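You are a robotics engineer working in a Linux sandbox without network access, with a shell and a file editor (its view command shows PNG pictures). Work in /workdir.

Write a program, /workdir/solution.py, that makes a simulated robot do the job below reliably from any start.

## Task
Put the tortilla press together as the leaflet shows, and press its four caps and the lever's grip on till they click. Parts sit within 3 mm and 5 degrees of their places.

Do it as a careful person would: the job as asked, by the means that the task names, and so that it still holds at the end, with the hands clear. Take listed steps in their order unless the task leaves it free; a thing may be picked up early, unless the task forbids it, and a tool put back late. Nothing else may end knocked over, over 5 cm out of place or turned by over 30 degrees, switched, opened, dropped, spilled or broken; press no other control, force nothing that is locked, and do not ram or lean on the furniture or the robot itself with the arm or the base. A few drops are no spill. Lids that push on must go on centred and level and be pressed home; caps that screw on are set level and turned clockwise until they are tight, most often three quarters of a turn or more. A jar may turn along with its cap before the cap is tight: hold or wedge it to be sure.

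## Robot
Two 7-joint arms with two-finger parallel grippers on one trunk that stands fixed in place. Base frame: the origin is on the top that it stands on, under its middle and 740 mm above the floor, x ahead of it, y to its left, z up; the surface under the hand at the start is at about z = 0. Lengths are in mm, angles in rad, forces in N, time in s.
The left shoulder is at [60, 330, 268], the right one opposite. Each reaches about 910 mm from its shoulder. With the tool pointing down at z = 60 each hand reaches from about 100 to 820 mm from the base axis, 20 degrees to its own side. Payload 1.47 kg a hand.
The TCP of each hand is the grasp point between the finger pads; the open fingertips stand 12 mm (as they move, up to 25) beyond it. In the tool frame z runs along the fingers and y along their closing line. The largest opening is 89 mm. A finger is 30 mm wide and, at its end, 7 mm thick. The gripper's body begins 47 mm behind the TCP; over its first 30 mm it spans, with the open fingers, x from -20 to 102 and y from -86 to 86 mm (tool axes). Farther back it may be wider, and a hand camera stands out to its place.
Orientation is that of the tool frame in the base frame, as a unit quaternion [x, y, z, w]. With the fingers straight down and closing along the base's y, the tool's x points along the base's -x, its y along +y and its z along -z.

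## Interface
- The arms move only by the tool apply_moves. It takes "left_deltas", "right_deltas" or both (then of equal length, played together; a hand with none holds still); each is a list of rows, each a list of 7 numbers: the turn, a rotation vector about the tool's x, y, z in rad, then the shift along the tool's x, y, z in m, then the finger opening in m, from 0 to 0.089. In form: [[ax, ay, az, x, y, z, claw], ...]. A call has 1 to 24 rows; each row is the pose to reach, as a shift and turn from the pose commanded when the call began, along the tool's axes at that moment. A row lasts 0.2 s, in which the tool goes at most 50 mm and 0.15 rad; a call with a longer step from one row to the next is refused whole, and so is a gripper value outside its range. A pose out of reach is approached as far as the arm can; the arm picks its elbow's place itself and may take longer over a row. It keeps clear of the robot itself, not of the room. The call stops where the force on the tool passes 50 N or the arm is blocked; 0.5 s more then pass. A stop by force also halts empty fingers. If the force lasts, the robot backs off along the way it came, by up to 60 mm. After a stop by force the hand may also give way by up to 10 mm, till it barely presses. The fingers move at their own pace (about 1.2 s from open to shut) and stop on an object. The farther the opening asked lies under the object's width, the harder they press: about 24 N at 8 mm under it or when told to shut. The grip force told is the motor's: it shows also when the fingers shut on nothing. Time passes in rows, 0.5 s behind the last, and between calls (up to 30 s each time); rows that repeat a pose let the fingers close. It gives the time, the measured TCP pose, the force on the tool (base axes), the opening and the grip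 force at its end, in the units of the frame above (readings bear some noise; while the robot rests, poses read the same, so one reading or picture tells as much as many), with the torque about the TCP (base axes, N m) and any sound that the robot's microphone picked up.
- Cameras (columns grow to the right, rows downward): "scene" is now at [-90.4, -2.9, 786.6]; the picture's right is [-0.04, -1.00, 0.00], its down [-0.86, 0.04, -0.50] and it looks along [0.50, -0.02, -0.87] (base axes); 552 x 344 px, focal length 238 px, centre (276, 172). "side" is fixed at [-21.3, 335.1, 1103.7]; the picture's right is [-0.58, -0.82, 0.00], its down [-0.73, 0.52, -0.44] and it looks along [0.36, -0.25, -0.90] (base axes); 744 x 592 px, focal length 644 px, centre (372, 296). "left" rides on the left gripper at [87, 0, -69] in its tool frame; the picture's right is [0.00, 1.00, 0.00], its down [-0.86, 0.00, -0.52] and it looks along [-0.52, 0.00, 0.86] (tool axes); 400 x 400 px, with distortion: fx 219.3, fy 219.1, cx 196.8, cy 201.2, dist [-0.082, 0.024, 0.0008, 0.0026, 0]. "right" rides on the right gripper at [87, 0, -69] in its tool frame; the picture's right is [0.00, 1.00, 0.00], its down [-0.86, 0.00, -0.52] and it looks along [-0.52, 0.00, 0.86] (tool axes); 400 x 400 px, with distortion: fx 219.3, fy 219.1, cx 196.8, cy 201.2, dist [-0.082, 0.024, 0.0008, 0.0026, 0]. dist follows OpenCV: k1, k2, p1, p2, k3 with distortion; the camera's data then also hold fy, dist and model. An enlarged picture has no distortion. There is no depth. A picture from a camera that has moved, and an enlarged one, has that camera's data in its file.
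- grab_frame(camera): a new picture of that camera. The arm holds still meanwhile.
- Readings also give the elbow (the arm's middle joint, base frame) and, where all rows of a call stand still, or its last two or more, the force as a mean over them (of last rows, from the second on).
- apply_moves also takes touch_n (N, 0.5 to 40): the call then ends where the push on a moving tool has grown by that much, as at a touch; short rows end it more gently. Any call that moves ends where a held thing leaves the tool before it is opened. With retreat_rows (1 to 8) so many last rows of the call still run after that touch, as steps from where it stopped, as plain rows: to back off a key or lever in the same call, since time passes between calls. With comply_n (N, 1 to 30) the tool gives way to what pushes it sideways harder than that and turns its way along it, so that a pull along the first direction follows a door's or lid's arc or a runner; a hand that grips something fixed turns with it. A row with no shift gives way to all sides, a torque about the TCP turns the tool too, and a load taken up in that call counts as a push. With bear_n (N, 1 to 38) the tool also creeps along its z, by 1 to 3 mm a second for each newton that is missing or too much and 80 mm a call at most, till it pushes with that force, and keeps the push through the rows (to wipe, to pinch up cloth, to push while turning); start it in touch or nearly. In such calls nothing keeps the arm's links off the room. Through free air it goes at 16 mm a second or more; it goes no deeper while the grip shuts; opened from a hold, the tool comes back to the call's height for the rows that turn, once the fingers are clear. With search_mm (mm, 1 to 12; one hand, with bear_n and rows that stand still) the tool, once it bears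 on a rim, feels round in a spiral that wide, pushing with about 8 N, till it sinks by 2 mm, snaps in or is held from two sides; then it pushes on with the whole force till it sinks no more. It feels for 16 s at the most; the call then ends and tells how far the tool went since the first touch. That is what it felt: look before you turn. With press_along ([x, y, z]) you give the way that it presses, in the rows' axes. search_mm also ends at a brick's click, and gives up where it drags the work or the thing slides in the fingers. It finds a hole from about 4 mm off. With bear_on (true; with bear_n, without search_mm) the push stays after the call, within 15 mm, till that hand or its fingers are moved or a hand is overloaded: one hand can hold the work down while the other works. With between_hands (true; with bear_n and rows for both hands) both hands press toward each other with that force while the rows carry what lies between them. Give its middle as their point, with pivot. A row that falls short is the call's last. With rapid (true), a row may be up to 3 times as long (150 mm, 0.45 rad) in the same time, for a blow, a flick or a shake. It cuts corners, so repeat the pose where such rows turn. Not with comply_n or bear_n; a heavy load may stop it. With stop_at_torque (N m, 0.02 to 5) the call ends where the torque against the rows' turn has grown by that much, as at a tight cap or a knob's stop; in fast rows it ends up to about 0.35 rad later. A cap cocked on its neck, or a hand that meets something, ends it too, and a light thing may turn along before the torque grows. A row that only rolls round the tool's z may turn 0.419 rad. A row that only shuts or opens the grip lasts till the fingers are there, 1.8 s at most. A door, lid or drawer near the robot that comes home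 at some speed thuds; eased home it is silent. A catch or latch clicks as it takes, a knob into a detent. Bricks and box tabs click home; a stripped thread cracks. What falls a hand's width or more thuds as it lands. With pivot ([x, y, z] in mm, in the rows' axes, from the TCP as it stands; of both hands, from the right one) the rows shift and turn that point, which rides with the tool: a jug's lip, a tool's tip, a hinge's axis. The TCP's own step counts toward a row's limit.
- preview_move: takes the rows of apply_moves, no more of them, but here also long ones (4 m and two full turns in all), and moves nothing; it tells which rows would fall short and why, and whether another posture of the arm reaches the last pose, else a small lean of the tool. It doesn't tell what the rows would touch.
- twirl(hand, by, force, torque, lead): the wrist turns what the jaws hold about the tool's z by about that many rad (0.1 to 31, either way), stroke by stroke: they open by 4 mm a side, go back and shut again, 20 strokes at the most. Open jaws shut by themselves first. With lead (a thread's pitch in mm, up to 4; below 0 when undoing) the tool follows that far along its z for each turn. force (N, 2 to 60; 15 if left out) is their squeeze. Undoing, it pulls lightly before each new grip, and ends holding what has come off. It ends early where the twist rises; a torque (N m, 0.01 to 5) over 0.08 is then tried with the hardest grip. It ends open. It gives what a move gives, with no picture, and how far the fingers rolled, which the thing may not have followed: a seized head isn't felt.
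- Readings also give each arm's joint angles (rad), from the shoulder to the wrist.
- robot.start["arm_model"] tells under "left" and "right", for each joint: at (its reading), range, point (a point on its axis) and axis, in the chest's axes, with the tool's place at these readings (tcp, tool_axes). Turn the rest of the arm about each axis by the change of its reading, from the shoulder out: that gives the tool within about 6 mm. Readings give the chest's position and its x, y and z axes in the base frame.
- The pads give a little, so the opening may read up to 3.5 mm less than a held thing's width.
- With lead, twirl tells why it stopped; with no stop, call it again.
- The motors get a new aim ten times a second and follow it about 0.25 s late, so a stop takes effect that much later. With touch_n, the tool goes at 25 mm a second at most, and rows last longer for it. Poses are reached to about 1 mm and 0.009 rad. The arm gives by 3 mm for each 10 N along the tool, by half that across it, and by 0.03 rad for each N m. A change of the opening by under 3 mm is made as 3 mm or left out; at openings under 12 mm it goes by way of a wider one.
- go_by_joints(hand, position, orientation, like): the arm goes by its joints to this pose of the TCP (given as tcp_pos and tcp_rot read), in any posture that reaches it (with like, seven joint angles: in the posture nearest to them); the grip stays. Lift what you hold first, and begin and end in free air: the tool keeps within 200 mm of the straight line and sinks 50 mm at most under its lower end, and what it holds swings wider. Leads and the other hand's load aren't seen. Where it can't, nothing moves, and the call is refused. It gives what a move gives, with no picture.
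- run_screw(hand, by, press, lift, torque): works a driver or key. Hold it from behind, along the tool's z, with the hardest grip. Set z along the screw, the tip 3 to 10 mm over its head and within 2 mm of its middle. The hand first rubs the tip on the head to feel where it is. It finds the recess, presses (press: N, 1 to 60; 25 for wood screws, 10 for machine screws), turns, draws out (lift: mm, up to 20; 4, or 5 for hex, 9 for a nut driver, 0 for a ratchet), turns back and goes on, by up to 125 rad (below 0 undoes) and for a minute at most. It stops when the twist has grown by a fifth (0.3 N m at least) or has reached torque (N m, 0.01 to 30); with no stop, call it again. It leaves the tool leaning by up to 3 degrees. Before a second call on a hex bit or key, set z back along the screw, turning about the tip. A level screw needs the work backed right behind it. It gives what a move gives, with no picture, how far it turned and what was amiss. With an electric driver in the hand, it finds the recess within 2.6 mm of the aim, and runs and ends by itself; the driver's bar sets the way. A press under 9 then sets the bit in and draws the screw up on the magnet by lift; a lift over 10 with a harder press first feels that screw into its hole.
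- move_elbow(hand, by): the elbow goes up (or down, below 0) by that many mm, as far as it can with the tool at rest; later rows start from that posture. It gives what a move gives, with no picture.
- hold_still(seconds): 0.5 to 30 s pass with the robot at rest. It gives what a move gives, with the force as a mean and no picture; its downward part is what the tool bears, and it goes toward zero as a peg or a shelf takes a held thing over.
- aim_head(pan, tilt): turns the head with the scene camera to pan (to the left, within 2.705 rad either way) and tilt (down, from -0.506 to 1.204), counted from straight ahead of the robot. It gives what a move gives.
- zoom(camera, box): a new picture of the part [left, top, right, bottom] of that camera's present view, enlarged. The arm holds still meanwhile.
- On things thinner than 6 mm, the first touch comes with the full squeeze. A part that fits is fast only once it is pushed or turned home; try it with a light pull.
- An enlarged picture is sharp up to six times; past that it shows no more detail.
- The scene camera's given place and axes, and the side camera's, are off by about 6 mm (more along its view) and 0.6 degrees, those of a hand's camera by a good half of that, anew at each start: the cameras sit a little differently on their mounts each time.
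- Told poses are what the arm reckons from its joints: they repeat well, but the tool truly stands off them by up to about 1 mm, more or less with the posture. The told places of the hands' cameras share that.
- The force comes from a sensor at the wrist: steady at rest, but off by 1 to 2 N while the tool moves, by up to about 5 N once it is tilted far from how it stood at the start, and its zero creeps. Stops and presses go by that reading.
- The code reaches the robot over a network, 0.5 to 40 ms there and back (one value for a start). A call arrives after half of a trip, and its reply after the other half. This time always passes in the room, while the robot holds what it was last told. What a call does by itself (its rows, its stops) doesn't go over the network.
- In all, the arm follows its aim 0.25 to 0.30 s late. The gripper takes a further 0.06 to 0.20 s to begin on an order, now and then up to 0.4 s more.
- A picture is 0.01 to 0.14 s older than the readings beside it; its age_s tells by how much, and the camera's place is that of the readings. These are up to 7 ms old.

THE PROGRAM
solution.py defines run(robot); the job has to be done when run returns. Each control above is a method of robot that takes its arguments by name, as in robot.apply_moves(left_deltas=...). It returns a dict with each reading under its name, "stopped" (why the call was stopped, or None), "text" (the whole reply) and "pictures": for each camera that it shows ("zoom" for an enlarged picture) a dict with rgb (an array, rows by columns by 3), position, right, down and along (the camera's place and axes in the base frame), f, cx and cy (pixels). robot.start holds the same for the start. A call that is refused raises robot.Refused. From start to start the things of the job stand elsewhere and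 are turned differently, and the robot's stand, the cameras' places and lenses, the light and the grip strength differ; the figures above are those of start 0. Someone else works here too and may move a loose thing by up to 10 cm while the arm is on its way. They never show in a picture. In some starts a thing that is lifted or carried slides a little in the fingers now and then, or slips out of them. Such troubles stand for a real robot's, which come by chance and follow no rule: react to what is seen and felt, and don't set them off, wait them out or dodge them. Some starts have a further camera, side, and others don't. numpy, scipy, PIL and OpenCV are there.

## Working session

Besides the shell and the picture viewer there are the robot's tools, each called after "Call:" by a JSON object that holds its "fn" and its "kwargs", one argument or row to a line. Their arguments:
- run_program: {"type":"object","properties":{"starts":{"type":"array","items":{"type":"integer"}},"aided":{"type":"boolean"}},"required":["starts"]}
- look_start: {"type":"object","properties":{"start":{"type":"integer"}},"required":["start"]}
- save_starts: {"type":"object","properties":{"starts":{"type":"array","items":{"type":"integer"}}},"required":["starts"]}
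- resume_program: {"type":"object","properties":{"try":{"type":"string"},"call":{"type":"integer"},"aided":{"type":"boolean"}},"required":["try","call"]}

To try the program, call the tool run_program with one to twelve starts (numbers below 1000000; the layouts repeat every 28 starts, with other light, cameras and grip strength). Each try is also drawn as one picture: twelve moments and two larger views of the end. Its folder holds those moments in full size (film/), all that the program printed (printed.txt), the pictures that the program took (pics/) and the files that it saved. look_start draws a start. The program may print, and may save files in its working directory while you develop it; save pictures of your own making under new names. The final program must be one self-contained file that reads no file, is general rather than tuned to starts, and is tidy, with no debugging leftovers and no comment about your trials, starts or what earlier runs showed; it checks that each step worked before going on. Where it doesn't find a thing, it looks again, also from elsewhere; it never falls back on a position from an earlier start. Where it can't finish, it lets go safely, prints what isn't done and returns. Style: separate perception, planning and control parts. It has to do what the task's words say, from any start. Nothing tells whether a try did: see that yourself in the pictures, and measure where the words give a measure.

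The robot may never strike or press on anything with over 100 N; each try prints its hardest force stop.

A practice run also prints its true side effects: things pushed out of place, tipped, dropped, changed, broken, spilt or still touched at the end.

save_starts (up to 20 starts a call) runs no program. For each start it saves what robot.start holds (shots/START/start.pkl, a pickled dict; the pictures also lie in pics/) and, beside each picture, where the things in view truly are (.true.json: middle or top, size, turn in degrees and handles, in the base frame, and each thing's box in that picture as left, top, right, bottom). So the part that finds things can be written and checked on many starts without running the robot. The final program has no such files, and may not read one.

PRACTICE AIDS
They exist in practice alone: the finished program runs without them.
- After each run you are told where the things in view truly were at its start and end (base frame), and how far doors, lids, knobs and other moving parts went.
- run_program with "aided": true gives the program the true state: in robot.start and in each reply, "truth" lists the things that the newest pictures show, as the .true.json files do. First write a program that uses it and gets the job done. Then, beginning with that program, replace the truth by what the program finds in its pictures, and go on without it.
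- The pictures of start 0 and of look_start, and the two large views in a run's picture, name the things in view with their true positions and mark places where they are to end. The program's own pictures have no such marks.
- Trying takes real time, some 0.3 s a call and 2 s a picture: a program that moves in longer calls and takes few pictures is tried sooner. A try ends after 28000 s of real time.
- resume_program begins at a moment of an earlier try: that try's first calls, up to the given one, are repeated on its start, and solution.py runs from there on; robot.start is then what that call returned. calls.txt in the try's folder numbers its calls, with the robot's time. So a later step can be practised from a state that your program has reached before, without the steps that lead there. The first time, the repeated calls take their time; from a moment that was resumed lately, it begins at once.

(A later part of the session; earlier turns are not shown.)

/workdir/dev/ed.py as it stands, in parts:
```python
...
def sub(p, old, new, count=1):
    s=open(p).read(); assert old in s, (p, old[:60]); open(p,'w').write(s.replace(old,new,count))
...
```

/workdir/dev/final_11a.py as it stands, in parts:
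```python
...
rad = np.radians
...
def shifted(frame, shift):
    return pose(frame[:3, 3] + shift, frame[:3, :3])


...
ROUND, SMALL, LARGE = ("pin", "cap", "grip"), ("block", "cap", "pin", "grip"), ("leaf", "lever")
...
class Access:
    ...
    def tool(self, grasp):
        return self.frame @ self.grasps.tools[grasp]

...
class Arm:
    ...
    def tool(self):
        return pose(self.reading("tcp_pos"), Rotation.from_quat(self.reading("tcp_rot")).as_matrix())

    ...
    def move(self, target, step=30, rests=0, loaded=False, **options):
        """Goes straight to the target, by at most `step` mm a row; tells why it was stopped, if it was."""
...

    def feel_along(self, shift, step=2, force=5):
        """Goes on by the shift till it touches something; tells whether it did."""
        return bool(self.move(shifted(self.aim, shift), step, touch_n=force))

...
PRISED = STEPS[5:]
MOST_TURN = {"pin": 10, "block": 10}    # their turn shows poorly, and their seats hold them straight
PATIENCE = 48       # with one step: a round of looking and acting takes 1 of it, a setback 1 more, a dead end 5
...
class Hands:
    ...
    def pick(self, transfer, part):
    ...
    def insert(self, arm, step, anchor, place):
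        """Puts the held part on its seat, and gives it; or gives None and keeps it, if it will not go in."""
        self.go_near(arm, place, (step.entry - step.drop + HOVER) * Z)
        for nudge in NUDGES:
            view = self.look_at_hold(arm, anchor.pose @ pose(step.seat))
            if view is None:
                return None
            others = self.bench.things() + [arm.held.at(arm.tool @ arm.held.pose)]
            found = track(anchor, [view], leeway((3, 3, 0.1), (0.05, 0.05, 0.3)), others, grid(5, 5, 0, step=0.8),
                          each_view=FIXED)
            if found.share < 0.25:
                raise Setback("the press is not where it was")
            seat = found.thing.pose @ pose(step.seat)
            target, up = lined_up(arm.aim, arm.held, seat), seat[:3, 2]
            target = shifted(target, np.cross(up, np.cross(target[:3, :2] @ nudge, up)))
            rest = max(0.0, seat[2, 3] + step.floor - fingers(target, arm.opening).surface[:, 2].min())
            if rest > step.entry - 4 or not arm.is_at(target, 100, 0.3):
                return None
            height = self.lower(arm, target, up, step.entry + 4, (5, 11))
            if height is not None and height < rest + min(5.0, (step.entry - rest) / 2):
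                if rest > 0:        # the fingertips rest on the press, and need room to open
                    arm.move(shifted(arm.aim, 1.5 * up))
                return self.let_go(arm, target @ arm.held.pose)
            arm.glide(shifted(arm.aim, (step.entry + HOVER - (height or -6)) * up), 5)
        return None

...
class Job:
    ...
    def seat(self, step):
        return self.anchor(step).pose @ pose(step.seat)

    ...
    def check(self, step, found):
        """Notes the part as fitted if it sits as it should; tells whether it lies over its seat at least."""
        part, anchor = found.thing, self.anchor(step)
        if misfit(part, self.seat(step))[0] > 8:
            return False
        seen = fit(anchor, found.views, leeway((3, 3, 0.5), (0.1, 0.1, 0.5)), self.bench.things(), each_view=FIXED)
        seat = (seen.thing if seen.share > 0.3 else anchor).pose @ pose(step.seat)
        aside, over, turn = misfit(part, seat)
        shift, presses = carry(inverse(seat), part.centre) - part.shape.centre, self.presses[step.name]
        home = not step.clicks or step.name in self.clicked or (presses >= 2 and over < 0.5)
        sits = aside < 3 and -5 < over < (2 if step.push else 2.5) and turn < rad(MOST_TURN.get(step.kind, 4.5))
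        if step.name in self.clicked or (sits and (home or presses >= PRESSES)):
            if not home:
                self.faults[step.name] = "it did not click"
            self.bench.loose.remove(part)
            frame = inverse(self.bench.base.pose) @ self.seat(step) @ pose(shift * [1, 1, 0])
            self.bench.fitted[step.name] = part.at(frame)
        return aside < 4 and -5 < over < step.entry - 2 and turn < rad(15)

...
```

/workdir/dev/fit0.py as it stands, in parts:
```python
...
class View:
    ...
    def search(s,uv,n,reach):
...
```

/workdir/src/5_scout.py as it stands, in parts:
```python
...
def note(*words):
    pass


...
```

```bash
cd /workdir; cat > /tmp/d.py <<'EOF'
import glob,re
for f in sorted(glob.glob('/workdir/runs/03[567]_*/log.txt')+glob.glob('/workdir/runs/04[24]_*/log.txt')):
    L=open(f).read().split('\n'); step=None; plan=hold=anch=low=''
    for l in L:
        m=re.search(r'STEP (.*)',l)
        if m: step=m.group(1)
        if step not in('leaf','wear block','lever'): continue
        if ' plan ' in l:
            m=re.search(r'(left|right) pick.*lean (\d+) place.*lean (\d+)',l); plan=m and '%s l%s/%s'%m.groups()
        if ' hold ' in l: hold=l[l.rfind('] [')+2:]
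        if ' anchor ' in l: anch=l[l.rfind('] [')+2:]
        if ' lowered ' in l: low=l.split('lowered')[1]
        if ' check ' in l:
            yaw=re.search(r'yaw (\S+)',l).group(1)
            print(f.split('/')[-2][:3],f.split('/')[-2][-3:],step[-5:],yaw,plan,'hold',hold,'anc',anch,'low',low,'=>',l[l.rfind('['):])
EOF
python /tmp/d.py > /tmp/d.out; grep -c . /tmp/d.out; grep " leaf " /tmp/d.out | cut -c1-190; cat dev/hooks.py | head -70
```

```text
79
035 141 leaf -90.3 left l0/0 hold [-0.1 -0.1 -0.2][-0.3 -0.1 -0.1] anc [-0.9  0.5 -0. ] low  True -0.32 [-0.3  0.9 -2.1] => [-0.2  0.5  0.3]
035 153 leaf -90.0 left l0/0 hold [-0.   0.1 -0.4][-0.4  0.1 -0.1] anc [-0.3 -0.2 -0. ] low  True -0.53 [-0.1  0.2 -2.9] => [-0.4  0.  -0.3]
035 154 leaf 168.5 left l1/0 hold [0.2 0.2 0.4][-0.5 -0.1  0.3] anc [-1.   2.1  0. ] low  True 0.41 [ 0.1 -0.1 -2.3] => [-0.1 -0.2  0.2]
035 157 leaf -89.6 left l0/0 hold [-0.2 -0.2  5.2][-0.3  0.3 -0.3] anc [ 0.8 -0.   0. ] low  True 0.35 [ 0.4 -0.4 -2.9] => [-0.1  0.5  0. ]
036 170 leaf -90.1 right l1/0 hold [ 0.3 -0.2  0.2][ 0.3 -0.4  0.1] anc [-0.5  0.4  0. ] low  True -0.22 [-0.6  0.  -2.4] => [-0.2  0.9  0.3]
036 174 leaf -89.7 left l0/0 hold [ 0.   0.1 -0.5][-0.3 -0.2 -0.5] anc [ 0.1 -1.8 -0. ] low  True -0.12 [-0.2  1.5 -2.5] => [ 0.4  1.1 -0.2]
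036 180 leaf -89.7 left l0/0 hold [ 0.1 -0.5  3.4][-0.5  0.3 -0.1] anc [ 0.7 -0.1 -0. ] low  True -0.06 [ 0.  -1.2 -3.8] => [0.3 0.4 0.1]
036 185 leaf -90.0 left l1/0 hold [-0.3 -0.3 -0.7][-0.5 -0.  -0.1] anc [ 0.3  0.6 -0. ] low  True 0.19 [-0.3  0.5 -2. ] => [-0.4  0.6 -0.3]
036 187 leaf -89.9 right l0/0 hold [ 0.1 -0.2 -0.5][ 0.4 -0.   0.2] anc [-0.3  0.1 -0. ] low  True 0.17 [-0.4 -0.3 -2. ] => [ 0.2  0.3 -0.4]
037 142 leaf -90.0 right l0/0 hold [-0.1  0.2 -0.5][0.6 0.  0.1] anc [0.1 0.  0. ] low  True -0.05 [-0.6 -0.9 -2.3] => [-0.1  0.   0.1]
037 168 leaf 4.9 left l1/0 hold [ 0.1  0.1 -0.5][-0.4  0.2 -0. ] anc [-0.4  0.8 -0. ] low  True 0.35 [-0.4  0.3 -2.6] => [-0.3  0.2  0.2]
037 172 leaf -89.9 left l12/0 hold [ 0.1 -0.3 -0.3][ 0.3 -0.1  0. ] anc [0.5 0.5 0. ] low  True 0.75 [ 0.1 -0.1 -2.9] => [0.  0.4 0.3]
037 176 leaf -90.3 right l1/0 hold [-0.5  0.1 -0.3][ 0.6 -0.1  0.3] anc [-0.2 -0.4 -0. ] low  True 0.21 [ 0.5  0.7 -2.4] => [-0.5  0.2 -0.4]
037 177 leaf -90.5 left l0/0 hold [ 0.1 -0.   0. ][-0.5 -0.1 -0.2] anc [ 0.4 -0.8 -0. ] low  True -0.18 [ 0.2  0.  -2.7] => [0.5 0.7 0.1]
037 182 leaf 168.6 left l0/0 hold [ 0.3 -0.   0. ][-0.3  0.2  0. ] anc [ 0.3 -0.9 -0. ] low  True 0.21 [-0.2  0.2 -2.5] => [-0.2  0.7  0.7]
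037 186 leaf -90.0 left l0/0 hold [ 0.  -0.1 -0.7][-0.5 -0.2 -0.1] anc [ 0.6 -0.6 -0. ] low  True -0.15 [ 0.3  0.4 -3.1] => [-0.4  0.5 -0.1]
037 190 leaf -2.6 left l1/1 hold [0.4 0.  1.7][-0.   0.3  0.4] anc [-0.3 -0.6  0. ] low  True 0.90 [ 0.1 -0.4 -2.3] => [ 0.4 -1.5  0. ]
042 201 leaf -90.3 left l27/0 hold [-0.1 -0.   0. ][-0. -0. -0.] anc [-0.5  0.8 -0. ] low  True -0.31 [ 0.1 -0.8 -1.6] => [ 0.1 -1.1  0.2]
042 203 leaf -89.9 right l11/0 hold [-0.5 -0.4 -0.4][ 0.3 -0.1  0. ] anc [-0.4 -0.4 -0. ] low  True 0.52 [-1.2 -0.3 -1.5] => [-0.4  0.3  0.5]
042 204 leaf -89.8 left l27/0 hold [-0.  -0.6  0.8][-0.  -0.4 -0.1] anc [-1.6  0.4 -0. ] low  True 0.50 [-0.8 -0.1 -2.9] => [0.5 1.  0.9]
042 208 leaf -90.1 left l28/0 hold [ 0.2 -0.1  0.1][-0.2 -0.3  0.2] anc [ 1.8 -0.3 -0. ] low  True -0.47 [-0.1  0.  -2.4] => [ 0.8  2.5 -0.1]
042 211 leaf -90.2 left l1/0 hold  anc  low  => [-2.4 -0.3  9.7]
042 211 leaf -90.1 left l9/0 hold [ 0.4 -0.   0.7][ 0.2 -0.1 -0.1] anc [-0.5 -0.1  0. ] low  True 0.54 [-0.4 -0.1 -3.5] => [-0.3  0.4  0.8]
044 201 leaf -90.3 left l27/0 hold [-0.2  0.1  0.7][-0.5 -0.3  0.2] anc [-0.2  0.1  0. ] low  True 0.23 [ 0.1  0.3 -2.6] => [ 0.2 -0.6  0.4]
044 203 leaf -89.9 right l11/0 hold [-0.6 -0.5 -0.5][ 0.3 -0.1  0.1] anc [-0.9 -0.4 -0. ] low  True 0.65 [-1.   0.2 -2.4] => [-0.1  0.5  0.5]
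044 204 leaf -89.9 left l28/0 hold [-0.9 -0.4  0.3][ 0.1 -0.4  0.1] anc [-1.5  0.6  0. ] low  True 0.48 [-1.3  0.2 -2.4] => [0.6 0.3 1.1]
044 206 leaf -89.9 left l0/0 hold [-0.1 -0.  -0.2][-0.2 -0.2  0. ] anc [ 1.7 -0.4 -0. ] low  True -0.47 [-0.2 -0.3 -1.6] => [ 0.4  1.3 -0.2]
044 208 leaf -90.1 left l10/0 hold [-0.2 -0.1 -0.1][-0.4 -0.2  0.2] anc [ 1.3 -0.4 -0. ] low  True -0.67 [ 0.3 -0.2 -2.9] => [ 0.7  1.7 -0.2]
044 210 leaf 168.4 left l14/0 hold [0.2 0.  0.2][ 0.4 -0.2  0. ] anc [ 0.1 -0.5  0. ] low  True 0.34 [-0.2 -0.1 -2.6] => [-0.5  0.5  0. ]
044 211 leaf -90.2 left l1/0 hold  anc  low  => [-1.3  1.1  9.9]
044 211 leaf -90.1 left l9/0 hold [0.4 0.1 0.6][ 0.4 -0.1 -0.1] anc [-0.4 -0.4 -0. ] low  True 0.42 [-0.1 -0.3 -4.4] => [-0.3  0.3  0.4]
# ---------------- development hooks ----------------
import pickle, time, traceback, resource
np.set_printoptions(precision=1, suppress=True, linewidth=200)
DEV = dict(n=0, job=None)
def _fmt(w):
    if isinstance(w, Fit) and w.thing is None: return 'NOTHING'
    if isinstance(w, Fit): return '[%s sh %.2f sc %.0f]' % (tell(w.thing), w.share, w.score)
    if isinstance(w, Thing): return tell(w)
    if isinstance(w, Transfer): return 'cost %.1f %s pick %s lean %.0f place %s lean %.0f open %.0f' % (w.cost, w.side, w.pick[:3,3], np.degrees(angle(w.pick[:3,2],-Z)), w.place[:3,3], np.degrees(angle(w.place[:3,2],-Z)), w.opening)
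    if isinstance(w, np.ndarray) and w.shape == (6,): return '%s%s' % (w[:3], np.degrees(w[3:]))
    if isinstance(w, float): return '%.2f' % w
    if isinstance(w, str) and 'as much as was asked' in w: return 'TOUCH'
    return str(w)[:110]
LOG = open('log.txt', 'w', buffering=1)
def note(*words):
    j = DEV['job']; line = 't%.0f c%d v%d ' % (j.link.readings['t'], DEV.get('calls', 0), DEV['n']) + ' '.join(_fmt(w) for w in words)
    LOG.write(line + '\n')
    mb = resource.getrusage(0).ru_maxrss // 1024
    if mb > DEV.get('mb', 0) + 25: DEV['mb'] = mb; LOG.write('MEM %d MB\n' % mb)
    if words[0] == 'SETBACK' and not isinstance(words[1], Setback): LOG.write(traceback.format_exc()); print('BUG', traceback.format_exc()[-300:])
    if VERBOSE or (words[0] == 'SETBACK' and DEV.setdefault('sb', []).append(0) is None and len(DEV['sb']) < 9): print(line.replace('SETBACK ', '').replace('the ', '').replace('stopped', '')[:100])
    for w in words:
        if isinstance(w, Fit) and SAVE and w.thing:
            DEV['k'] = DEV.get('k', 0) + 1
            im = np.hstack([draw(v, [w.thing], scale=400 / v.rgb.shape[0]) for v in w.views[:4]])
            cv2.imwrite('fit%03d_v%d_%s.jpg' % (DEV['k'], DEV['n'], words[0].replace(' ', '_')), im)
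_call = Link.__call__
def _logged(self, control, **a):
    r = _call(self, control, **a); DEV['calls'] = DEV.get('calls', 0) + 1
    extra = {k: v for k, v in r.items() if 'sound' in k or 'heard' in k}
    if r.get('stopped') and 'as much as was asked' not in r['stopped'] or extra: note('  !', control, r.get('stopped'), extra)
    if control == 'preview_move' and 'every row' not in r['text']: LOG.write(r['text'][:400] + '\n')
    if 'truth' in r and r['truth']: DEV['truth'] = r['truth']
    CALLS.write('%d %s %s\n' % (DEV['calls'], control, ' | '.join(r['text'].split('\n'))[:1500]))
    if control == 'zoom': DEV['pic'] = r['pictures']['zoom']
    return r
CALLS = open('replies.txt', 'w', buffering=1)
Link.__call__ = _logged
_look = Arm.look
def _saving(self, points):
    v = _look(self, points); DEV['n'] += 1
    if SAVE: pickle.dump(dict(pic=DEV['pic'], pose=v.pose, tool=self.tool, opening=self.opening, side=self.side, truth=DEV.get('truth')), open('v%03d.pkl' % DEV['n'], 'wb'))
    return v
Arm.look = _saving
_hlook = Head.look
def _hsaving(self):
    w, t = _hlook(self); DEV['h'] = DEV.get('h', 0) + 1
    if SAVE: pickle.dump([dict(rgb=v.rgb.astype('u1'), position=v.eye, right=v.pose[:3,0], down=v.pose[:3,1], along=v.pose[:3,2], f=v.focal, cx=v.middle[0]+.5, cy=v.middle[1]+.5) for v in [w] + t], open('h%03d.pkl' % DEV['h'], 'wb'))
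    return w, t
Head.look = _hsaving
_adv = Job.advance
def _saving_state(self, step):
    _dump(self); return _adv(self, step)
def _dump(j):
    T = lambda t: (t.kind, t.pose)
    b = j.bench
    if b.base: pickle.dump(dict(base=T(b.base), board=T(b.board), fixed=[T(t) for t in b.fixed], loose=[T(t) for t in b.loose], fitted={k: T(t) for k, t in b.fitted.items()}, mounts={s: a.mount for s, a in j.pilot.arms.items()}, head=j.scout.head.correction, held={s: a.held and T(a.held) for s, a in j.pilot.arms.items()}, aim={s: a.aim for s, a in j.pilot.arms.items()}, claw={s: a.claw for s, a in j.pilot.arms.items()}, readings={k: v for k, v in j.link.readings.items() if k not in ('pictures', 'truth')}, barred=j.hands.barred), open('state%04d.pkl' % DEV.get('calls', 0), 'wb'))
Job.advance = _saving_state
_pn = Job.plan_next
def _pn2(self, step, part):
    _dump(self); t0 = time.process_time(); r = _pn(self, step, part)
    if time.process_time() - t0 > 10: note('slow plan', time.process_time() - t0)
    return r
Job.plan_next = _pn2
def run(robot):
    job = DEV['job'] = Job(robot)
    try: main(job)
    except Exception: print(traceback.format_exc()[-400:]); LOG.write(traceback.format_exc())
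def main(job): job.do(); note('END', job.faults, 'cpu', time.process_time())
def restore(job, path):
```

```bash
cd /workdir; grep " block \| lever " /tmp/d.out | sort -k3,3 -s | sed 's/low  True//; s/hold //' | cut -c1-150; grep -n "def lined_up" -A22 src/3_planning.py; grep -n "def misfit" -A14 src/*.py
```

```text
035 141 block -90.3 left l1/0 [-0.2  0.   0.4][ 0.   0.2 -0.1] anc [-0.9  0.6  0. ]  0.07 [0.3 0.8 0.7] => [-1.6 -1.4 -2.5]
035 153 block -89.9 left l1/0 [ 0.3  0.  -1.3][ 0.2  0.  -0.4] anc [-0.7 -0.2 -0. ]  0.24 [0.  0.5 1. ] => [0.9 0.1 0.9]
035 154 block 168.9 right l0/0 [-0.3 -0.1  0.6][-0.1 -0.5 -0.5] anc [0.2 0.6 0. ]  0.38 [0.1 0.2 0.9] => [-0.1 -0.1  0.9]
035 157 block -90.1 left l1/0 [-0.2 -0.1  2.6][-0.1 -0.2 -0.4] anc [-0.2  0.   0.1]  1.41 [0.2 0.  0.5] => [0.4 0.1 1. ]
036 170 block -89.9 right l0/0 [0.5 0.  2.5][ 0.1 -0.3 -0.1] anc [-0.9  0.9 -0. ]  0.49 [-0.8  0.   1.4] => [-0.9  0.1  0.4]
036 174 block -90.1 right l0/0 [-0.4  0.1  0. ][ 0.1 -0.4 -0. ] anc [-0.5 -0.7  0.1]  0.90 [-0.7  0.2  0.8] => [-0.5  0.2  1.3]
036 180 block -90.4 right l0/0 [-0.4  0.2 -0.2][ 0.3  0.1 -0.1] anc [-0.   0.7  0. ]  0.82 [-0.5  0.2 -0.1] => [-0.2  0.5  0.5]
036 185 block -90.1 right l0/0 [-0.3  0.1 -0.6][ 0.1 -0.6 -0.1] anc [-0.4  0.9  0.1]  0.75 [-0.6  0.4  0.7] => [-0.4 -0.1  0.9]
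036 187 block -90.0 right l0/0 [-0.2 -0.  -0.3][ 0.  -0.  -0.2] anc [-0.4  0.5  0. ]  1.03 [-0.5 -0.1  0.1] => [-0.4  0.3  0.7]
037 142 block -90.1 right l0/0 [-0.1  0.2 -0.7][ 0.1 -0.2  0.2] anc [0.6 0.8 0. ]  0.63 [-0.5 -0.1  0.6] => [-0.5  0.4  0.9]
037 168 block 4.9 right l1/0 [-0.1  0.2 -0.8][ 0.3 -0.  -0.1] anc [ 0.5 -1.   0. ]  0.43 [-0.2 -0.1  0.7] => [-0.1 -0.2 -0.2]
037 172 block -90.1 right l12/0 [ 0.2 -0.1 -0.2][-0.  -0.9 -0.2] anc [-0.6  0.9 -0. ]  1.74 [ 0.1 -0.2  0.8] => [-0.3 -0.2  2. ]
037 176 block -90.4 right l0/0 [-0.2  0.3 -0.8][0.4 0.5 0.3] anc [ 0.2  0.2 -0. ]  1.21 [-0.5  0.1  1. ] => [-0.5  0.4  0.7]
037 177 block -90.6 right l12/0 [-0.2  0.1 -0.1][ 0.1 -0.4 -0.1] anc [-0.5  0.3  0. ]  0.66 [ 0.3  0.2 -0.4] => [-0.3  0.1  0.7]
037 182 block 168.3 right l0/0 [0.  0.  1.6][0.1 0.3 0.2] anc [ 0.5 -0.6  0.1]  1.06 [-0.7  1.   0.9] => [-0.4 -0.2  0.3]
037 186 block -89.9 right l0/0 [-0.1 -0.1  0.2][-0.1 -0.4 -0.5] anc [-0.1 -0.1  0. ]  0.74 [ 0.  -0.6  0.9] => [-0.1  0.3  0.8]
037 190 block -2.3 left l1/1 [-0.1  0.1 -0.2][0.  0.  0.3] anc [0.4 0.2 0. ]  1.47 [ 0.1 -0.4  0.8] => [ 0.7 -0.2  0.4]
042 201 block -89.1 right l1/0 [-0.1 -0.   0. ][-0. -0. -0.] anc [-0.5  0.8 -0. ]  -0.31 [ 0.1 -0.8 -1.6] => [ -2.4  -0.3 -11.7]
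042 201 block -89.0 None [-0.1 -0.   0. ][-0. -0. -0.] anc [-0.5  0.8 -0. ]  -0.31 [ 0.1 -0.8 -1.6] => [ 1.3  2.6 -7.4]
042 201 block -89.1 None [-0.1 -0.   0. ][-0. -0. -0.] anc [-0.5  0.8 -0. ]  -0.31 [ 0.1 -0.8 -1.6] => [  3.3   0.3 -14.2]
042 201 block -89.0 None [-0.1 -0.   0. ][-0. -0. -0.] anc [-0.5  0.8 -0. ]  -0.31 [ 0.1 -0.8 -1.6] => [-7.  -0.2 15.5]
042 201 block -89.0 right l19/0 [-0.1 -0.   0. ][-0. -0. -0.] anc [-0.5  0.8 -0. ]  -0.31 [ 0.1 -0.8 -1.6] => [ 0.4  0.6 -2.8]
044 201 block -89.3 right l39/0 [-1.2  0.1  0.3][-0.1  1.6 -0.2] anc [ 0.7  1.5 -0.1]  1.83 [ 0.3 -0.2  0.6] => [-0.1  0.4  0.2]
044 203 block -89.9 right l1/0 [ 0.  -0.3 -0.4][-0.1  0.3 -0.5] anc [-0.6  0.2 -0. ]  2.40 [-0.5 -0.1  0.8] => [-0.2 -0.1  0.4]
044 204 block -89.9 right l1/0 [ 0.1  0.1 -0.3][ 0.2 -0.6 -0.2] anc [-0.2  0.8 -0. ]  0.56 [-0.1 -0.4  0.6] => [-0.3  0.4  0.1]
044 208 block -89.7 right l0/0 [-0.2  0.1 -0.7][ 0.   0.4 -0.2] anc [-0.4  0.7  0. ]  1.14 [ 0.4 -0.5 -0.1] => [-0.2  0.4  0.3]
044 210 block 168.3 right l0/0 [ 0.   0.1 -1.2][ 0.1 -0.3  0.2] anc [0.6 0.2 0.1]  0.81 [-0.8  0.3  1.2] => [-0.7 -0.6  0.6]
044 211 block -89.8 right l0/0 [-0.   0.1  0.4][-0.  -0.6 -0.1] anc [-0.4  0.6 -0. ]  0.39 [-0.7 -0.1  0.8] => [-0.5  0.2  1.1]
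035 153 lever -90.1 left l0/0 [ 0.3  0.  -1.3][ 0.2  0.  -0.4] anc [-0.7 -0.2 -0. ]  0.24 [0.  0.5 1. ] => [ 0.4 -2.   0.1]
035 154 lever -179.6 right l27/0 [-0.2 -0.3 -2.1][ 0.   0.9 -0.1] anc [-0.1 -1.6 -0. ]  2.93 [ 0.2  0.  -2.2] => [-1.1  0.6  0.4]
035 157 lever -89.9 right l0/0 [ 0.1  0.2 -1. ][0.  0.3 0.1] anc [ 0.1  0.1 -0. ]  1.33 [ 0.5  0.  -1.8] => [-0.2  0.9  0.4]
036 170 lever -90.1 right l0/0 [-0.8 -0.2 -0.9][ 0.  -0.1  0.2] anc [-0.1  0.1 -0. ]  0.56 [-0.1 -0.1 -1.3] => [0.4 0.6 0.2]
036 174 lever -90.0 right l0/0 [-0.2  0.2 -0.7][0.  0.3 0.1] anc [-0.4 -0.  -0. ]  1.36 [-0.3  0.4 -1.6] => [0.2 0.2 0.2]
036 180 lever -90.0 right l0/0 [-0.1  0.2 -0.8][-0.   0.3 -0. ] anc [ 0.3  0.7 -0. ]  1.41 [-0.3 -0.1 -2.1] => [-0.4  0.6  0.4]
036 185 lever -90.1 right l0/0 [0.5 0.2 3.8][ 0.   2.3 -0.2] anc [-0.2  2.4 -0.1]  2.06 [-1.7 -3.6 -0.5] => [-0.2  0.4  0. ]
036 187 lever -89.9 right l0/0 [-0.5 -0.  -1. ][ 0.   0.  -0.2] anc [-0.1 -0.1 -0. ]  1.03 [-0.3  0.1 -2.2] => [0.2 0.3 0.5]
037 142 lever -90.0 right l0/0 [-0.4  0.2 -0.9][-0.   0.2  0. ] anc [ 0.2  0.4 -0. ]  1.10 [-0.2 -0.2 -2.4] => [ 0.1 -0.1  0.4]
037 168 lever 4.7 right l0/0 [-0.1  0.3  0.5][-0.   0.8  0. ] anc [ 0.5 -0.8 -0. ]  0.18 [ 0.2  0.  -1.1] => [1.1 0.3 0.2]
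037 172 lever -90.0 right l0/0 [ 0.  -0.2  5.7][ 0.  -0.8 -0. ] anc [ 0.  -0.2 -0.1]  1.43 [ 0.5 -0.3 -2.1] => [0.2 0.5 0.1]
037 176 lever -90.3 right l0/0 [-0.2  0.3 -0.5][-0.   0.2 -0. ] anc [-0.3  0.1 -0.1]  1.04 [-0.7  0.2 -1.4] => [0.2 0.  0.3]
037 177 lever -90.5 right l0/0 [-0.2  0.1 -0.6][-0.   0.   0.1] anc [ 0.1 -0.5 -0.1]  1.04 [ 0.   0.2 -2.3] => [0.7 0.7 0.2]
037 182 lever 168.4 right l0/0 [ 0.2  0.2 -0.6][-0.   0.3  0.2] anc [-0.  -0.8 -0. ]  1.20 [-0.8  0.3 -1. ] => [-0.2 -0.4  0.1]
037 186 lever -89.7 right l0/0 [-0.3 -0.4 -1.1][0.  0.1 0.1] anc [ 0.9 -0.8 -0. ]  1.08 [-0.2 -0.3 -0.9] => [0.4 0.8 0.2]
037 190 lever -2.5 left l0/1 [ 0.2  0.1 -0.6][-0.   0.1  0.1] anc [-0.4 -0.8  0.1]  1.28 [-0.1 -0.3 -1.2] => [ 0.5 -0.2  0.5]
044 203 lever -90.0 right l7/0 [-0.1 -0.4 -0.9][ 0.   0.4 -0. ] anc [-0.3  1.4 -0. ]  1.58 [-0.2 -0.8 -1.7] => [-0.4  0.8  0.4]
044 208 lever -89.9 right l3/0 [-0.4  0.1 -0.6][-0.   0.1 -0.3] anc [ 0.2  0.4 -0. ]  1.24 [ 0.5  0.  -2.5] => [-0.2  0.3  0.2]
044 210 lever 168.5 right l24/0 [-0.1  0.2 -1.1][-0.   0.4 -0. ] anc [-0.  -0.3 -0. ]  1.59 [-0.5  0.  -1.3] => [-0.4 -0.6  0.3]
044 211 lever -90.0 right l15/15 [-0.1 -0.2 -0. ][ 0.  -0.4  0. ] anc [-0. -0. -0.]  -0.06 [-0.4 -0.4 -1.3] => [-0.   0.4  0.3]
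607:def lined_up(tool, held, seat):
608-    """The tool pose, nearest to the given one, that puts the held part on the seat."""
609-    now = tool @ held.pose
610-    if held.kind in ROUND:
611-        options = [pose(seat[:3, 3], rot(swing(now[:3, 2], seat[:3, 2])) @ now[:3, :3])]
612-    else:
613-        options = [seat, seat @ level(ORIGIN, np.pi)]
614-    return min(options, key=lambda frame: angle(frame[:3, 0], now[:3, 0])) @ inverse(held.pose)
615-
616-
617-def misfit(part, seat):
618-    """How far the part lies aside of the seat and over it, and by what angle it is turned from it."""
619-    own = part.at(inverse(seat) @ part.pose)
620-    shift = own.centre - part.shape.centre
621-    if part.kind in ROUND:
622-        turn = angle(own.axis, Z)
623-    else:
624-        flips = [level(ORIGIN, yaw) for yaw in circle(2 if part.kind == "block" else 1)]
625-        turn = min(norm(rotvec((frame @ flip)[:3, :3])) for frame in same_looking(own) for flip in flips)
626-    return norm(shift[:2]), shift[2], turn
src/3_planning.py:617:def misfit(part, seat):
src/3_planning.py-618-    """How far the part lies aside of the seat and over it, and by what angle it is turned from it."""
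src/3_planning.py-619-    own = part.at(inverse(seat) @ part.pose)
src/3_planning.py-620-    shift = own.centre - part.shape.centre
src/3_planning.py-621-    if part.kind in ROUND:
src/3_planning.py-622-        turn = angle(own.axis, Z)
src/3_planning.py-623-    else:
src/3_planning.py-624-        flips = [level(ORIGIN, yaw) for yaw in circle(2 if part.kind == "block" else 1)]
src/3_planning.py-625-        turn = min(norm(rotvec((frame @ flip)[:3, :3])) for frame in same_looking(own) for flip in flips)
src/3_planning.py-626-    return norm(shift[:2]), shift[2], turn
```

```bash
cd /workdir; export OMP_NUM_THREADS=1; for r in 044_start208 044_start206 037_start190 036_start174; do echo $r; grep -A4 "hold \[leaf" runs/$r/log.txt | tail -5 | cut -c1-170; grep -A1 "examine \[leaf" runs/$r/log.txt | grep check | cut -c1-170; grep "calibrate" runs/$r/log.txt | cut -c1-150; done; sed -n 1,60p dev/common.py | grep -n "def draw" -A14
```

```text
044_start208
t608 c377 v63 hold [leaf c[370.9  91.  101.9] yaw -89.9 tilt 0.4@161 sh 0.60 sc 289] [-0.2 -0.1 -0.1][-0.4 -0.2  0.2]
t608 c377 v63 anchor [base c[372.9  79.3  63.1] yaw -90.1 tilt 0.1@-120 sh 0.32 sc -63] [ 1.3 -0.4 -0. ]
t614 c379 v63 lowered True -0.67 [ 0.3 -0.2 -2.9]
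t616 c381 v63 STEP leaf
t624 c388 v65 examine [leaf c[374.1  90.2  64.6] yaw -90.0 tilt 0.8@-33 sh 0.58 sc 590]
t624 c388 v65 check [base c[372.4  79.6  62.4] yaw -90.1 tilt 0.1@-118 sh 0.61 sc 367] 1.83 -0.15 0.76 True [ 0.7  1.7 -0.2]
t42 c28 v6 calibrate [base c[372.3  79.5  62.5] yaw -90.1 tilt 0.1@-127 sh 0.51 sc 1776] [-3.1  2.8  2.9][-0.1  0.2  0.1] [0.52, 0.52, 0.5, 0.49, 0.52
t72 c47 v12 calibrate [base c[371.6  79.7  63.2] yaw -89.9 tilt 0.1@-118 sh 0.56 sc 2552] [1.4 0.1 9. ][-0.   0.1 -0.2] [0.57, 0.49, 0.59, 0.52, 0.56,
044_start206
t710 c365 v63 hold [leaf c[371.7  91.9 100.9] yaw -89.8 tilt 0.2@-33 sh 0.61 sc 257] [-0.1 -0.  -0.2][-0.2 -0.2  0. ]
t710 c365 v63 anchor [base c[373.3  79.5  63. ] yaw -90.0 tilt 0.2@-55 sh 0.50 sc 34] [ 1.7 -0.4 -0. ]
t715 c367 v63 lowered True -0.47 [-0.2 -0.3 -1.6]
t718 c369 v63 STEP leaf
t726 c376 v65 examine [leaf c[373.7  91.1  64.5] yaw -89.9 tilt 0.5@-24 sh 0.56 sc 533]
t726 c376 v65 check [base c[372.4  80.2  62.4] yaw -89.9 tilt 0.0@-85 sh 0.62 sc 410] 1.37 -0.19 0.53 True [ 0.4  1.3 -0.2]
t43 c28 v6 calibrate [base c[372.9  80.1  62.3] yaw -89.9 tilt 0.1@-170 sh 0.62 sc 3296] [-0.8  0.9 -1.5][0.3 0.1 0.1] [0.68, 0.55, 0.56, 0.61, 0.65, 
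t74 c47 v12 calibrate [base c[371.6  79.9  63. ] yaw -90.0 tilt 0.1@-52 sh 0.64 sc 3734] [-3.2 -1.7  6.1][ 0.1 -0.2  0.3] [0.61, 0.54, 0.7, 0.62, 0.66
037_start190
t276 c193 v38 hold [leaf c[370.7  26.4  98. ] yaw -3.0 tilt 0.7@27 sh 0.55 sc 192] [0.4 0.  1.7][-0.   0.3  0.4]
t276 c193 v38 anchor [base c[382.1  25.4  61.7] yaw -2.6 tilt 0.9@0 sh 0.52 sc 61] [-0.3 -0.6  0. ]
t281 c195 v38 lowered True 0.90 [ 0.1 -0.4 -2.3]
t285 c197 v38 STEP leaf
t293 c204 v40 examine [leaf c[371.5  25.   64.7] yaw -2.0 tilt 1.7@-33 sh 0.49 sc 301]
t293 c204 v40 check [base c[382.5  26.   62.2] yaw -2.6 tilt 0.9@-4 sh 0.56 sc 537] 1.55 0.02 1.16 True [ 0.4 -1.5  0. ]
t42 c28 v6 calibrate [base c[382.2  26.   62.4] yaw -2.6 tilt 0.8@7 sh 0.55 sc 2364] [-1.9 -2.1 -4.1][ 0.  -0.1 -0.1] [0.52, 0.55, 0.49, 0.57, 0.57, 0
t72 c47 v12 calibrate [base c[382.3  26.   61.7] yaw -2.6 tilt 0.9@0 sh 0.59 sc 2960] [0.3 0.4 4.1][ 0.1 -0.1 -0.2] [0.55, 0.59, 0.56, 0.6, 0.59, 0.66
036_start174
t338 c220 v40 hold [leaf c[372.  -59.6 101.6] yaw -89.4 tilt 0.5@-88 sh 0.51 sc 139] [ 0.   0.1 -0.5][-0.3 -0.2 -0.5]
t338 c220 v40 anchor [base c[372.4 -72.1  62.9] yaw -89.9 tilt 0.0@-114 sh 0.56 sc 39] [ 0.1 -1.8 -0. ]
t344 c222 v40 lowered True -0.12 [-0.2  1.5 -2.5]
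t347 c224 v40 STEP leaf
t353 c231 v42 examine [leaf c[372.9 -60.   64.4] yaw -89.6 tilt 0.4@-11 sh 0.51 sc 359]
t353 c231 v42 check [base c[371.8 -71.   62.3] yaw -89.7 tilt 0.0@142 sh 0.61 sc 360] 1.16 -0.24 0.41 True [ 0.4  1.1 -0.2]
t42 c28 v6 calibrate [base c[372.  -70.8  62.7] yaw -89.7 tilt 0.2@128 sh 0.58 sc 2800] [-1.9  2.4 -1. ][ 0.1  0.3 -0.1] [0.57, 0.56, 0.53, 0.58, 0.63
t72 c47 v12 calibrate [base c[372.3 -70.3  62.9] yaw -89.9 tilt 0.0@-117 sh 0.61 sc 3207] [3.7 1.3 7. ][-0.1  0.4 -0.2] [0.59, 0.55, 0.64, 0.62, 0.62,
12:def draw(view,things,others=(),gamma=.7,scale=1):
13-    im=(255*(view.rgb[:,:,::-1]/255)**gamma).astype('u1'); im=np.ascontiguousarray(cv2.resize(im,None,fx=scale,fy=scale,interpolation=cv2.INTER_AREA if scale<1 else cv2.INTER_CUBIC))
14-    for t in things:
15-        o=Outline(t,view,[x for x in others if x is not t]); m,b=o.find_edges(.9)
16-        for (u,v),g in zip((o.pixels+.5)*scale,b*np.exp(-(m/.6)**4)): cv2.circle(im,(int(u),int(v)),0,(0,255,0) if g>.5 else (255,0,255),-1)
17-    return im
```

```bash
cd /workdir; for p in "044_start208 374 382" "044_start206 362 370"; do set -- $p; awk -v a=$2 -v b=$3 '$1>=a && $1<=b' runs/$1/replies.txt | sed 's/right_tcp_pos.*//' | grep -o "^[0-9]* [a-z_]*\|left_tcp_pos: [^|]*\|left_tcp_rot: [^|]*\|left_grip_width: [^|]*" | paste -sd' ' | sed 's/ \([0-9]* [a-z]*_[a-z_]*\|[0-9]* zoom\)/\n\1/g'; done; cat > /tmp/d2.py <<'EOF'
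import glob,re,numpy as np
def c(l): return np.array(re.search(r'c\[([^\]]*)\]',l).group(1).split(),float)
def yaw(l): return float(re.search(r'yaw (\S+)',l).group(1))
rows={}
for f in sorted(glob.glob('/workdir/runs/03[567]_*/log.txt')+glob.glob('/workdir/runs/04[24]_*/log.txt')):
    step=None; anch=None
    for l in open(f):
        m=re.search(r'STEP (.*)',l)
        if m: step=m.group(1)
        if step not in('leaf','lever'): continue
        if ' plan ' in l: side=(re.search(r'(left|right) pick',l) or [0,'?'])[1]; anch=None
        if ' anchor ' in l: anch=l
        if ' examine [' in l: ex=l
        if ' check ' in l and anch and abs(yaw(l)+90)<3:
            rows.setdefault((step,side),[]).append([c(anch)[0]-c(l)[0], c(ex)[0]-c(anch)[0], yaw(anch)-yaw(l), yaw(ex)-yaw(anch), c(anch)[2]-c(l)[2]])
np.set_printoptions(precision=2,suppress=True)
for k,v in rows.items(): v=np.array(v); print(k,len(v),'anchor-check, part-anchor, yaws, dz: mean',v.mean(0),'sd',v.std(0))
EOF
python /tmp/d2.py
```

```text
374 apply_moves left_tcp_pos: [370.9, 95.1, 125.0]
 left_tcp_rot: [0.705, 0.709, 0.001, 0.0]
 left_grip_width: 31.9 
375 preview_move
376 hold_still left_tcp_pos: [370.9, 95.0, 125.2]
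 left_tcp_rot: [0.705, 0.709, 0.001, 0.0]
 left_grip_width: 31.9 
377 zoom
378 apply_moves left_tcp_pos: [372.8, 94.8, 115.0]
 left_tcp_rot: [0.705, 0.709, -0.002, -0.004]
 left_grip_width: 31.9 
379 apply_moves left_tcp_pos: [373.6, 94.5, 88.1]
 left_tcp_rot: [0.705, 0.709, -0.002, -0.003]
 left_grip_width: 31.9 
380 apply_moves left_tcp_pos: [373.7, 94.5, 88.1]
 left_tcp_rot: [0.705, 0.709, -0.002, -0.003]
 left_grip_width: 43.5 
381 apply_moves left_tcp_pos: [373.0, 94.7, 128.8]
 left_tcp_rot: [0.705, 0.71, -0.001, -0.003]
 left_grip_width: 43.5 
382 apply_moves left_tcp_pos: [372.9, 94.8, 128.5]
 left_tcp_rot: [0.705, 0.709, -0.002, -0.003]
 left_grip_width: 88.4 
362 apply_moves left_tcp_pos: [371.7, 95.8, 124.1]
 left_tcp_rot: [0.708, -0.706, -0.001, 0.001]
 left_grip_width: 32.0 
363 preview_move
364 hold_still left_tcp_pos: [371.7, 95.8, 124.4]
 left_tcp_rot: [0.708, -0.706, 0.0, 0.0]
 left_grip_width: 32.0 
365 zoom
366 apply_moves left_tcp_pos: [373.1, 95.2, 114.9]
 left_tcp_rot: [0.708, -0.706, -0.001, 0.001]
 left_grip_width: 32.0 
367 apply_moves left_tcp_pos: [373.5, 94.7, 88.4]
 left_tcp_rot: [0.708, -0.706, 0.0, 0.0]
 left_grip_width: 32.0 
368 apply_moves left_tcp_pos: [373.5, 94.7, 88.4]
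 left_tcp_rot: [0.708, -0.706, 0.0, 0.0]
 left_grip_width: 43.5 
369 apply_moves left_tcp_pos: [372.8, 95.2, 128.7]
 left_tcp_rot: [0.708, -0.706, 0.0, 0.0]
 left_grip_width: 43.5 
370 apply_moves left_tcp_pos: [372.9, 95.1, 128.6]
 left_tcp_rot: [0.708, -0.706, 0.0, 0.0]
 left_grip_width: 88.7 
('leaf', 'left') 18 anchor-check, part-anchor, yaws, dz: mean [ 0.06  0.52  0.02 -0.07  0.18] sd [0.42 0.58 0.27 0.26 0.37]
('lever', 'right') 14 anchor-check, part-anchor, yaws, dz: mean [-0.1   0.58 -0.01  0.1   0.11] sd [0.39 0.39 0.05 0.12 0.12]
('leaf', 'right') 6 anchor-check, part-anchor, yaws, dz: mean [-0.3   0.65  0.    0.15  0.08] sd [0.1  0.37 0.08 0.19 0.2 ]
```

```bash
cd /workdir; cat > /tmp/e.py <<'EOF'
exec(open('/workdir/dev/ed.py').read())
sub(C,'''    def feel_along(self, shift''','''    def true_up(self, target, way):
        """Takes up what the tool has strayed from the target along this way, as far as the arm's steps allow."""
        for _ in range(2):
            strayed = (self.tool[:3, 3] - target[:3, 3]) @ way
            note("strayed", float(strayed))
            if not 0.5 < abs(strayed) < 2.5:
                break
            self.move(shifted(self.aim, -strayed * way), rests=2)

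    def feel_along(self, shift''')
sub(J,'''                if rest > 0:        # the fingertips''','''                if step.kind not in ROUND:      # it has play to the sides
                    arm.true_up(target, seat[:3, 1])
                if rest > 0:                    # the fingertips''')
sub(J,'''        sits = aside < 3 and -5 < over < (2 if step.push else 2.5) and turn < rad(MOST_TURN.get(step.kind, 4.5))
''','''        sits = (aside < MOST_ASIDE.get(step.kind, 3) and -5 < over < (2 if step.push else 2.5)
                and turn < rad(MOST_TURN.get(step.kind, 4.5)))
''')
sub(J,'''MOST_TURN = {"pin": 10, "block": 10}    # their''','''MOST_ASIDE = {"leaf": 2.2, "lever": 2.2}    # they carry other parts
MOST_TURN = {"pin": 10, "block": 10}        # their''')
EOF
python /tmp/e.py; python dev/build.py; grep -n "true_up" -B3 -A4 src/6_job.py
```

```text
2477 lines
145-            height = self.lower(arm, target, up, step.entry + 4, (5, 11))
146-            if height is not None and height < rest + min(5.0, (step.entry - rest) / 2):
147-                if step.kind not in ROUND:      # it has play to the sides
148:                    arm.true_up(target, seat[:3, 1])
149-                if rest > 0:                    # the fingertips rest on the press, and need room to open
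150-                    arm.move(shifted(arm.aim, 1.5 * up))
151-                return self.let_go(arm, target @ arm.held.pose)
152-            arm.glide(shifted(arm.aim, (step.entry + HOVER - (height or -6)) * up), 5)
```

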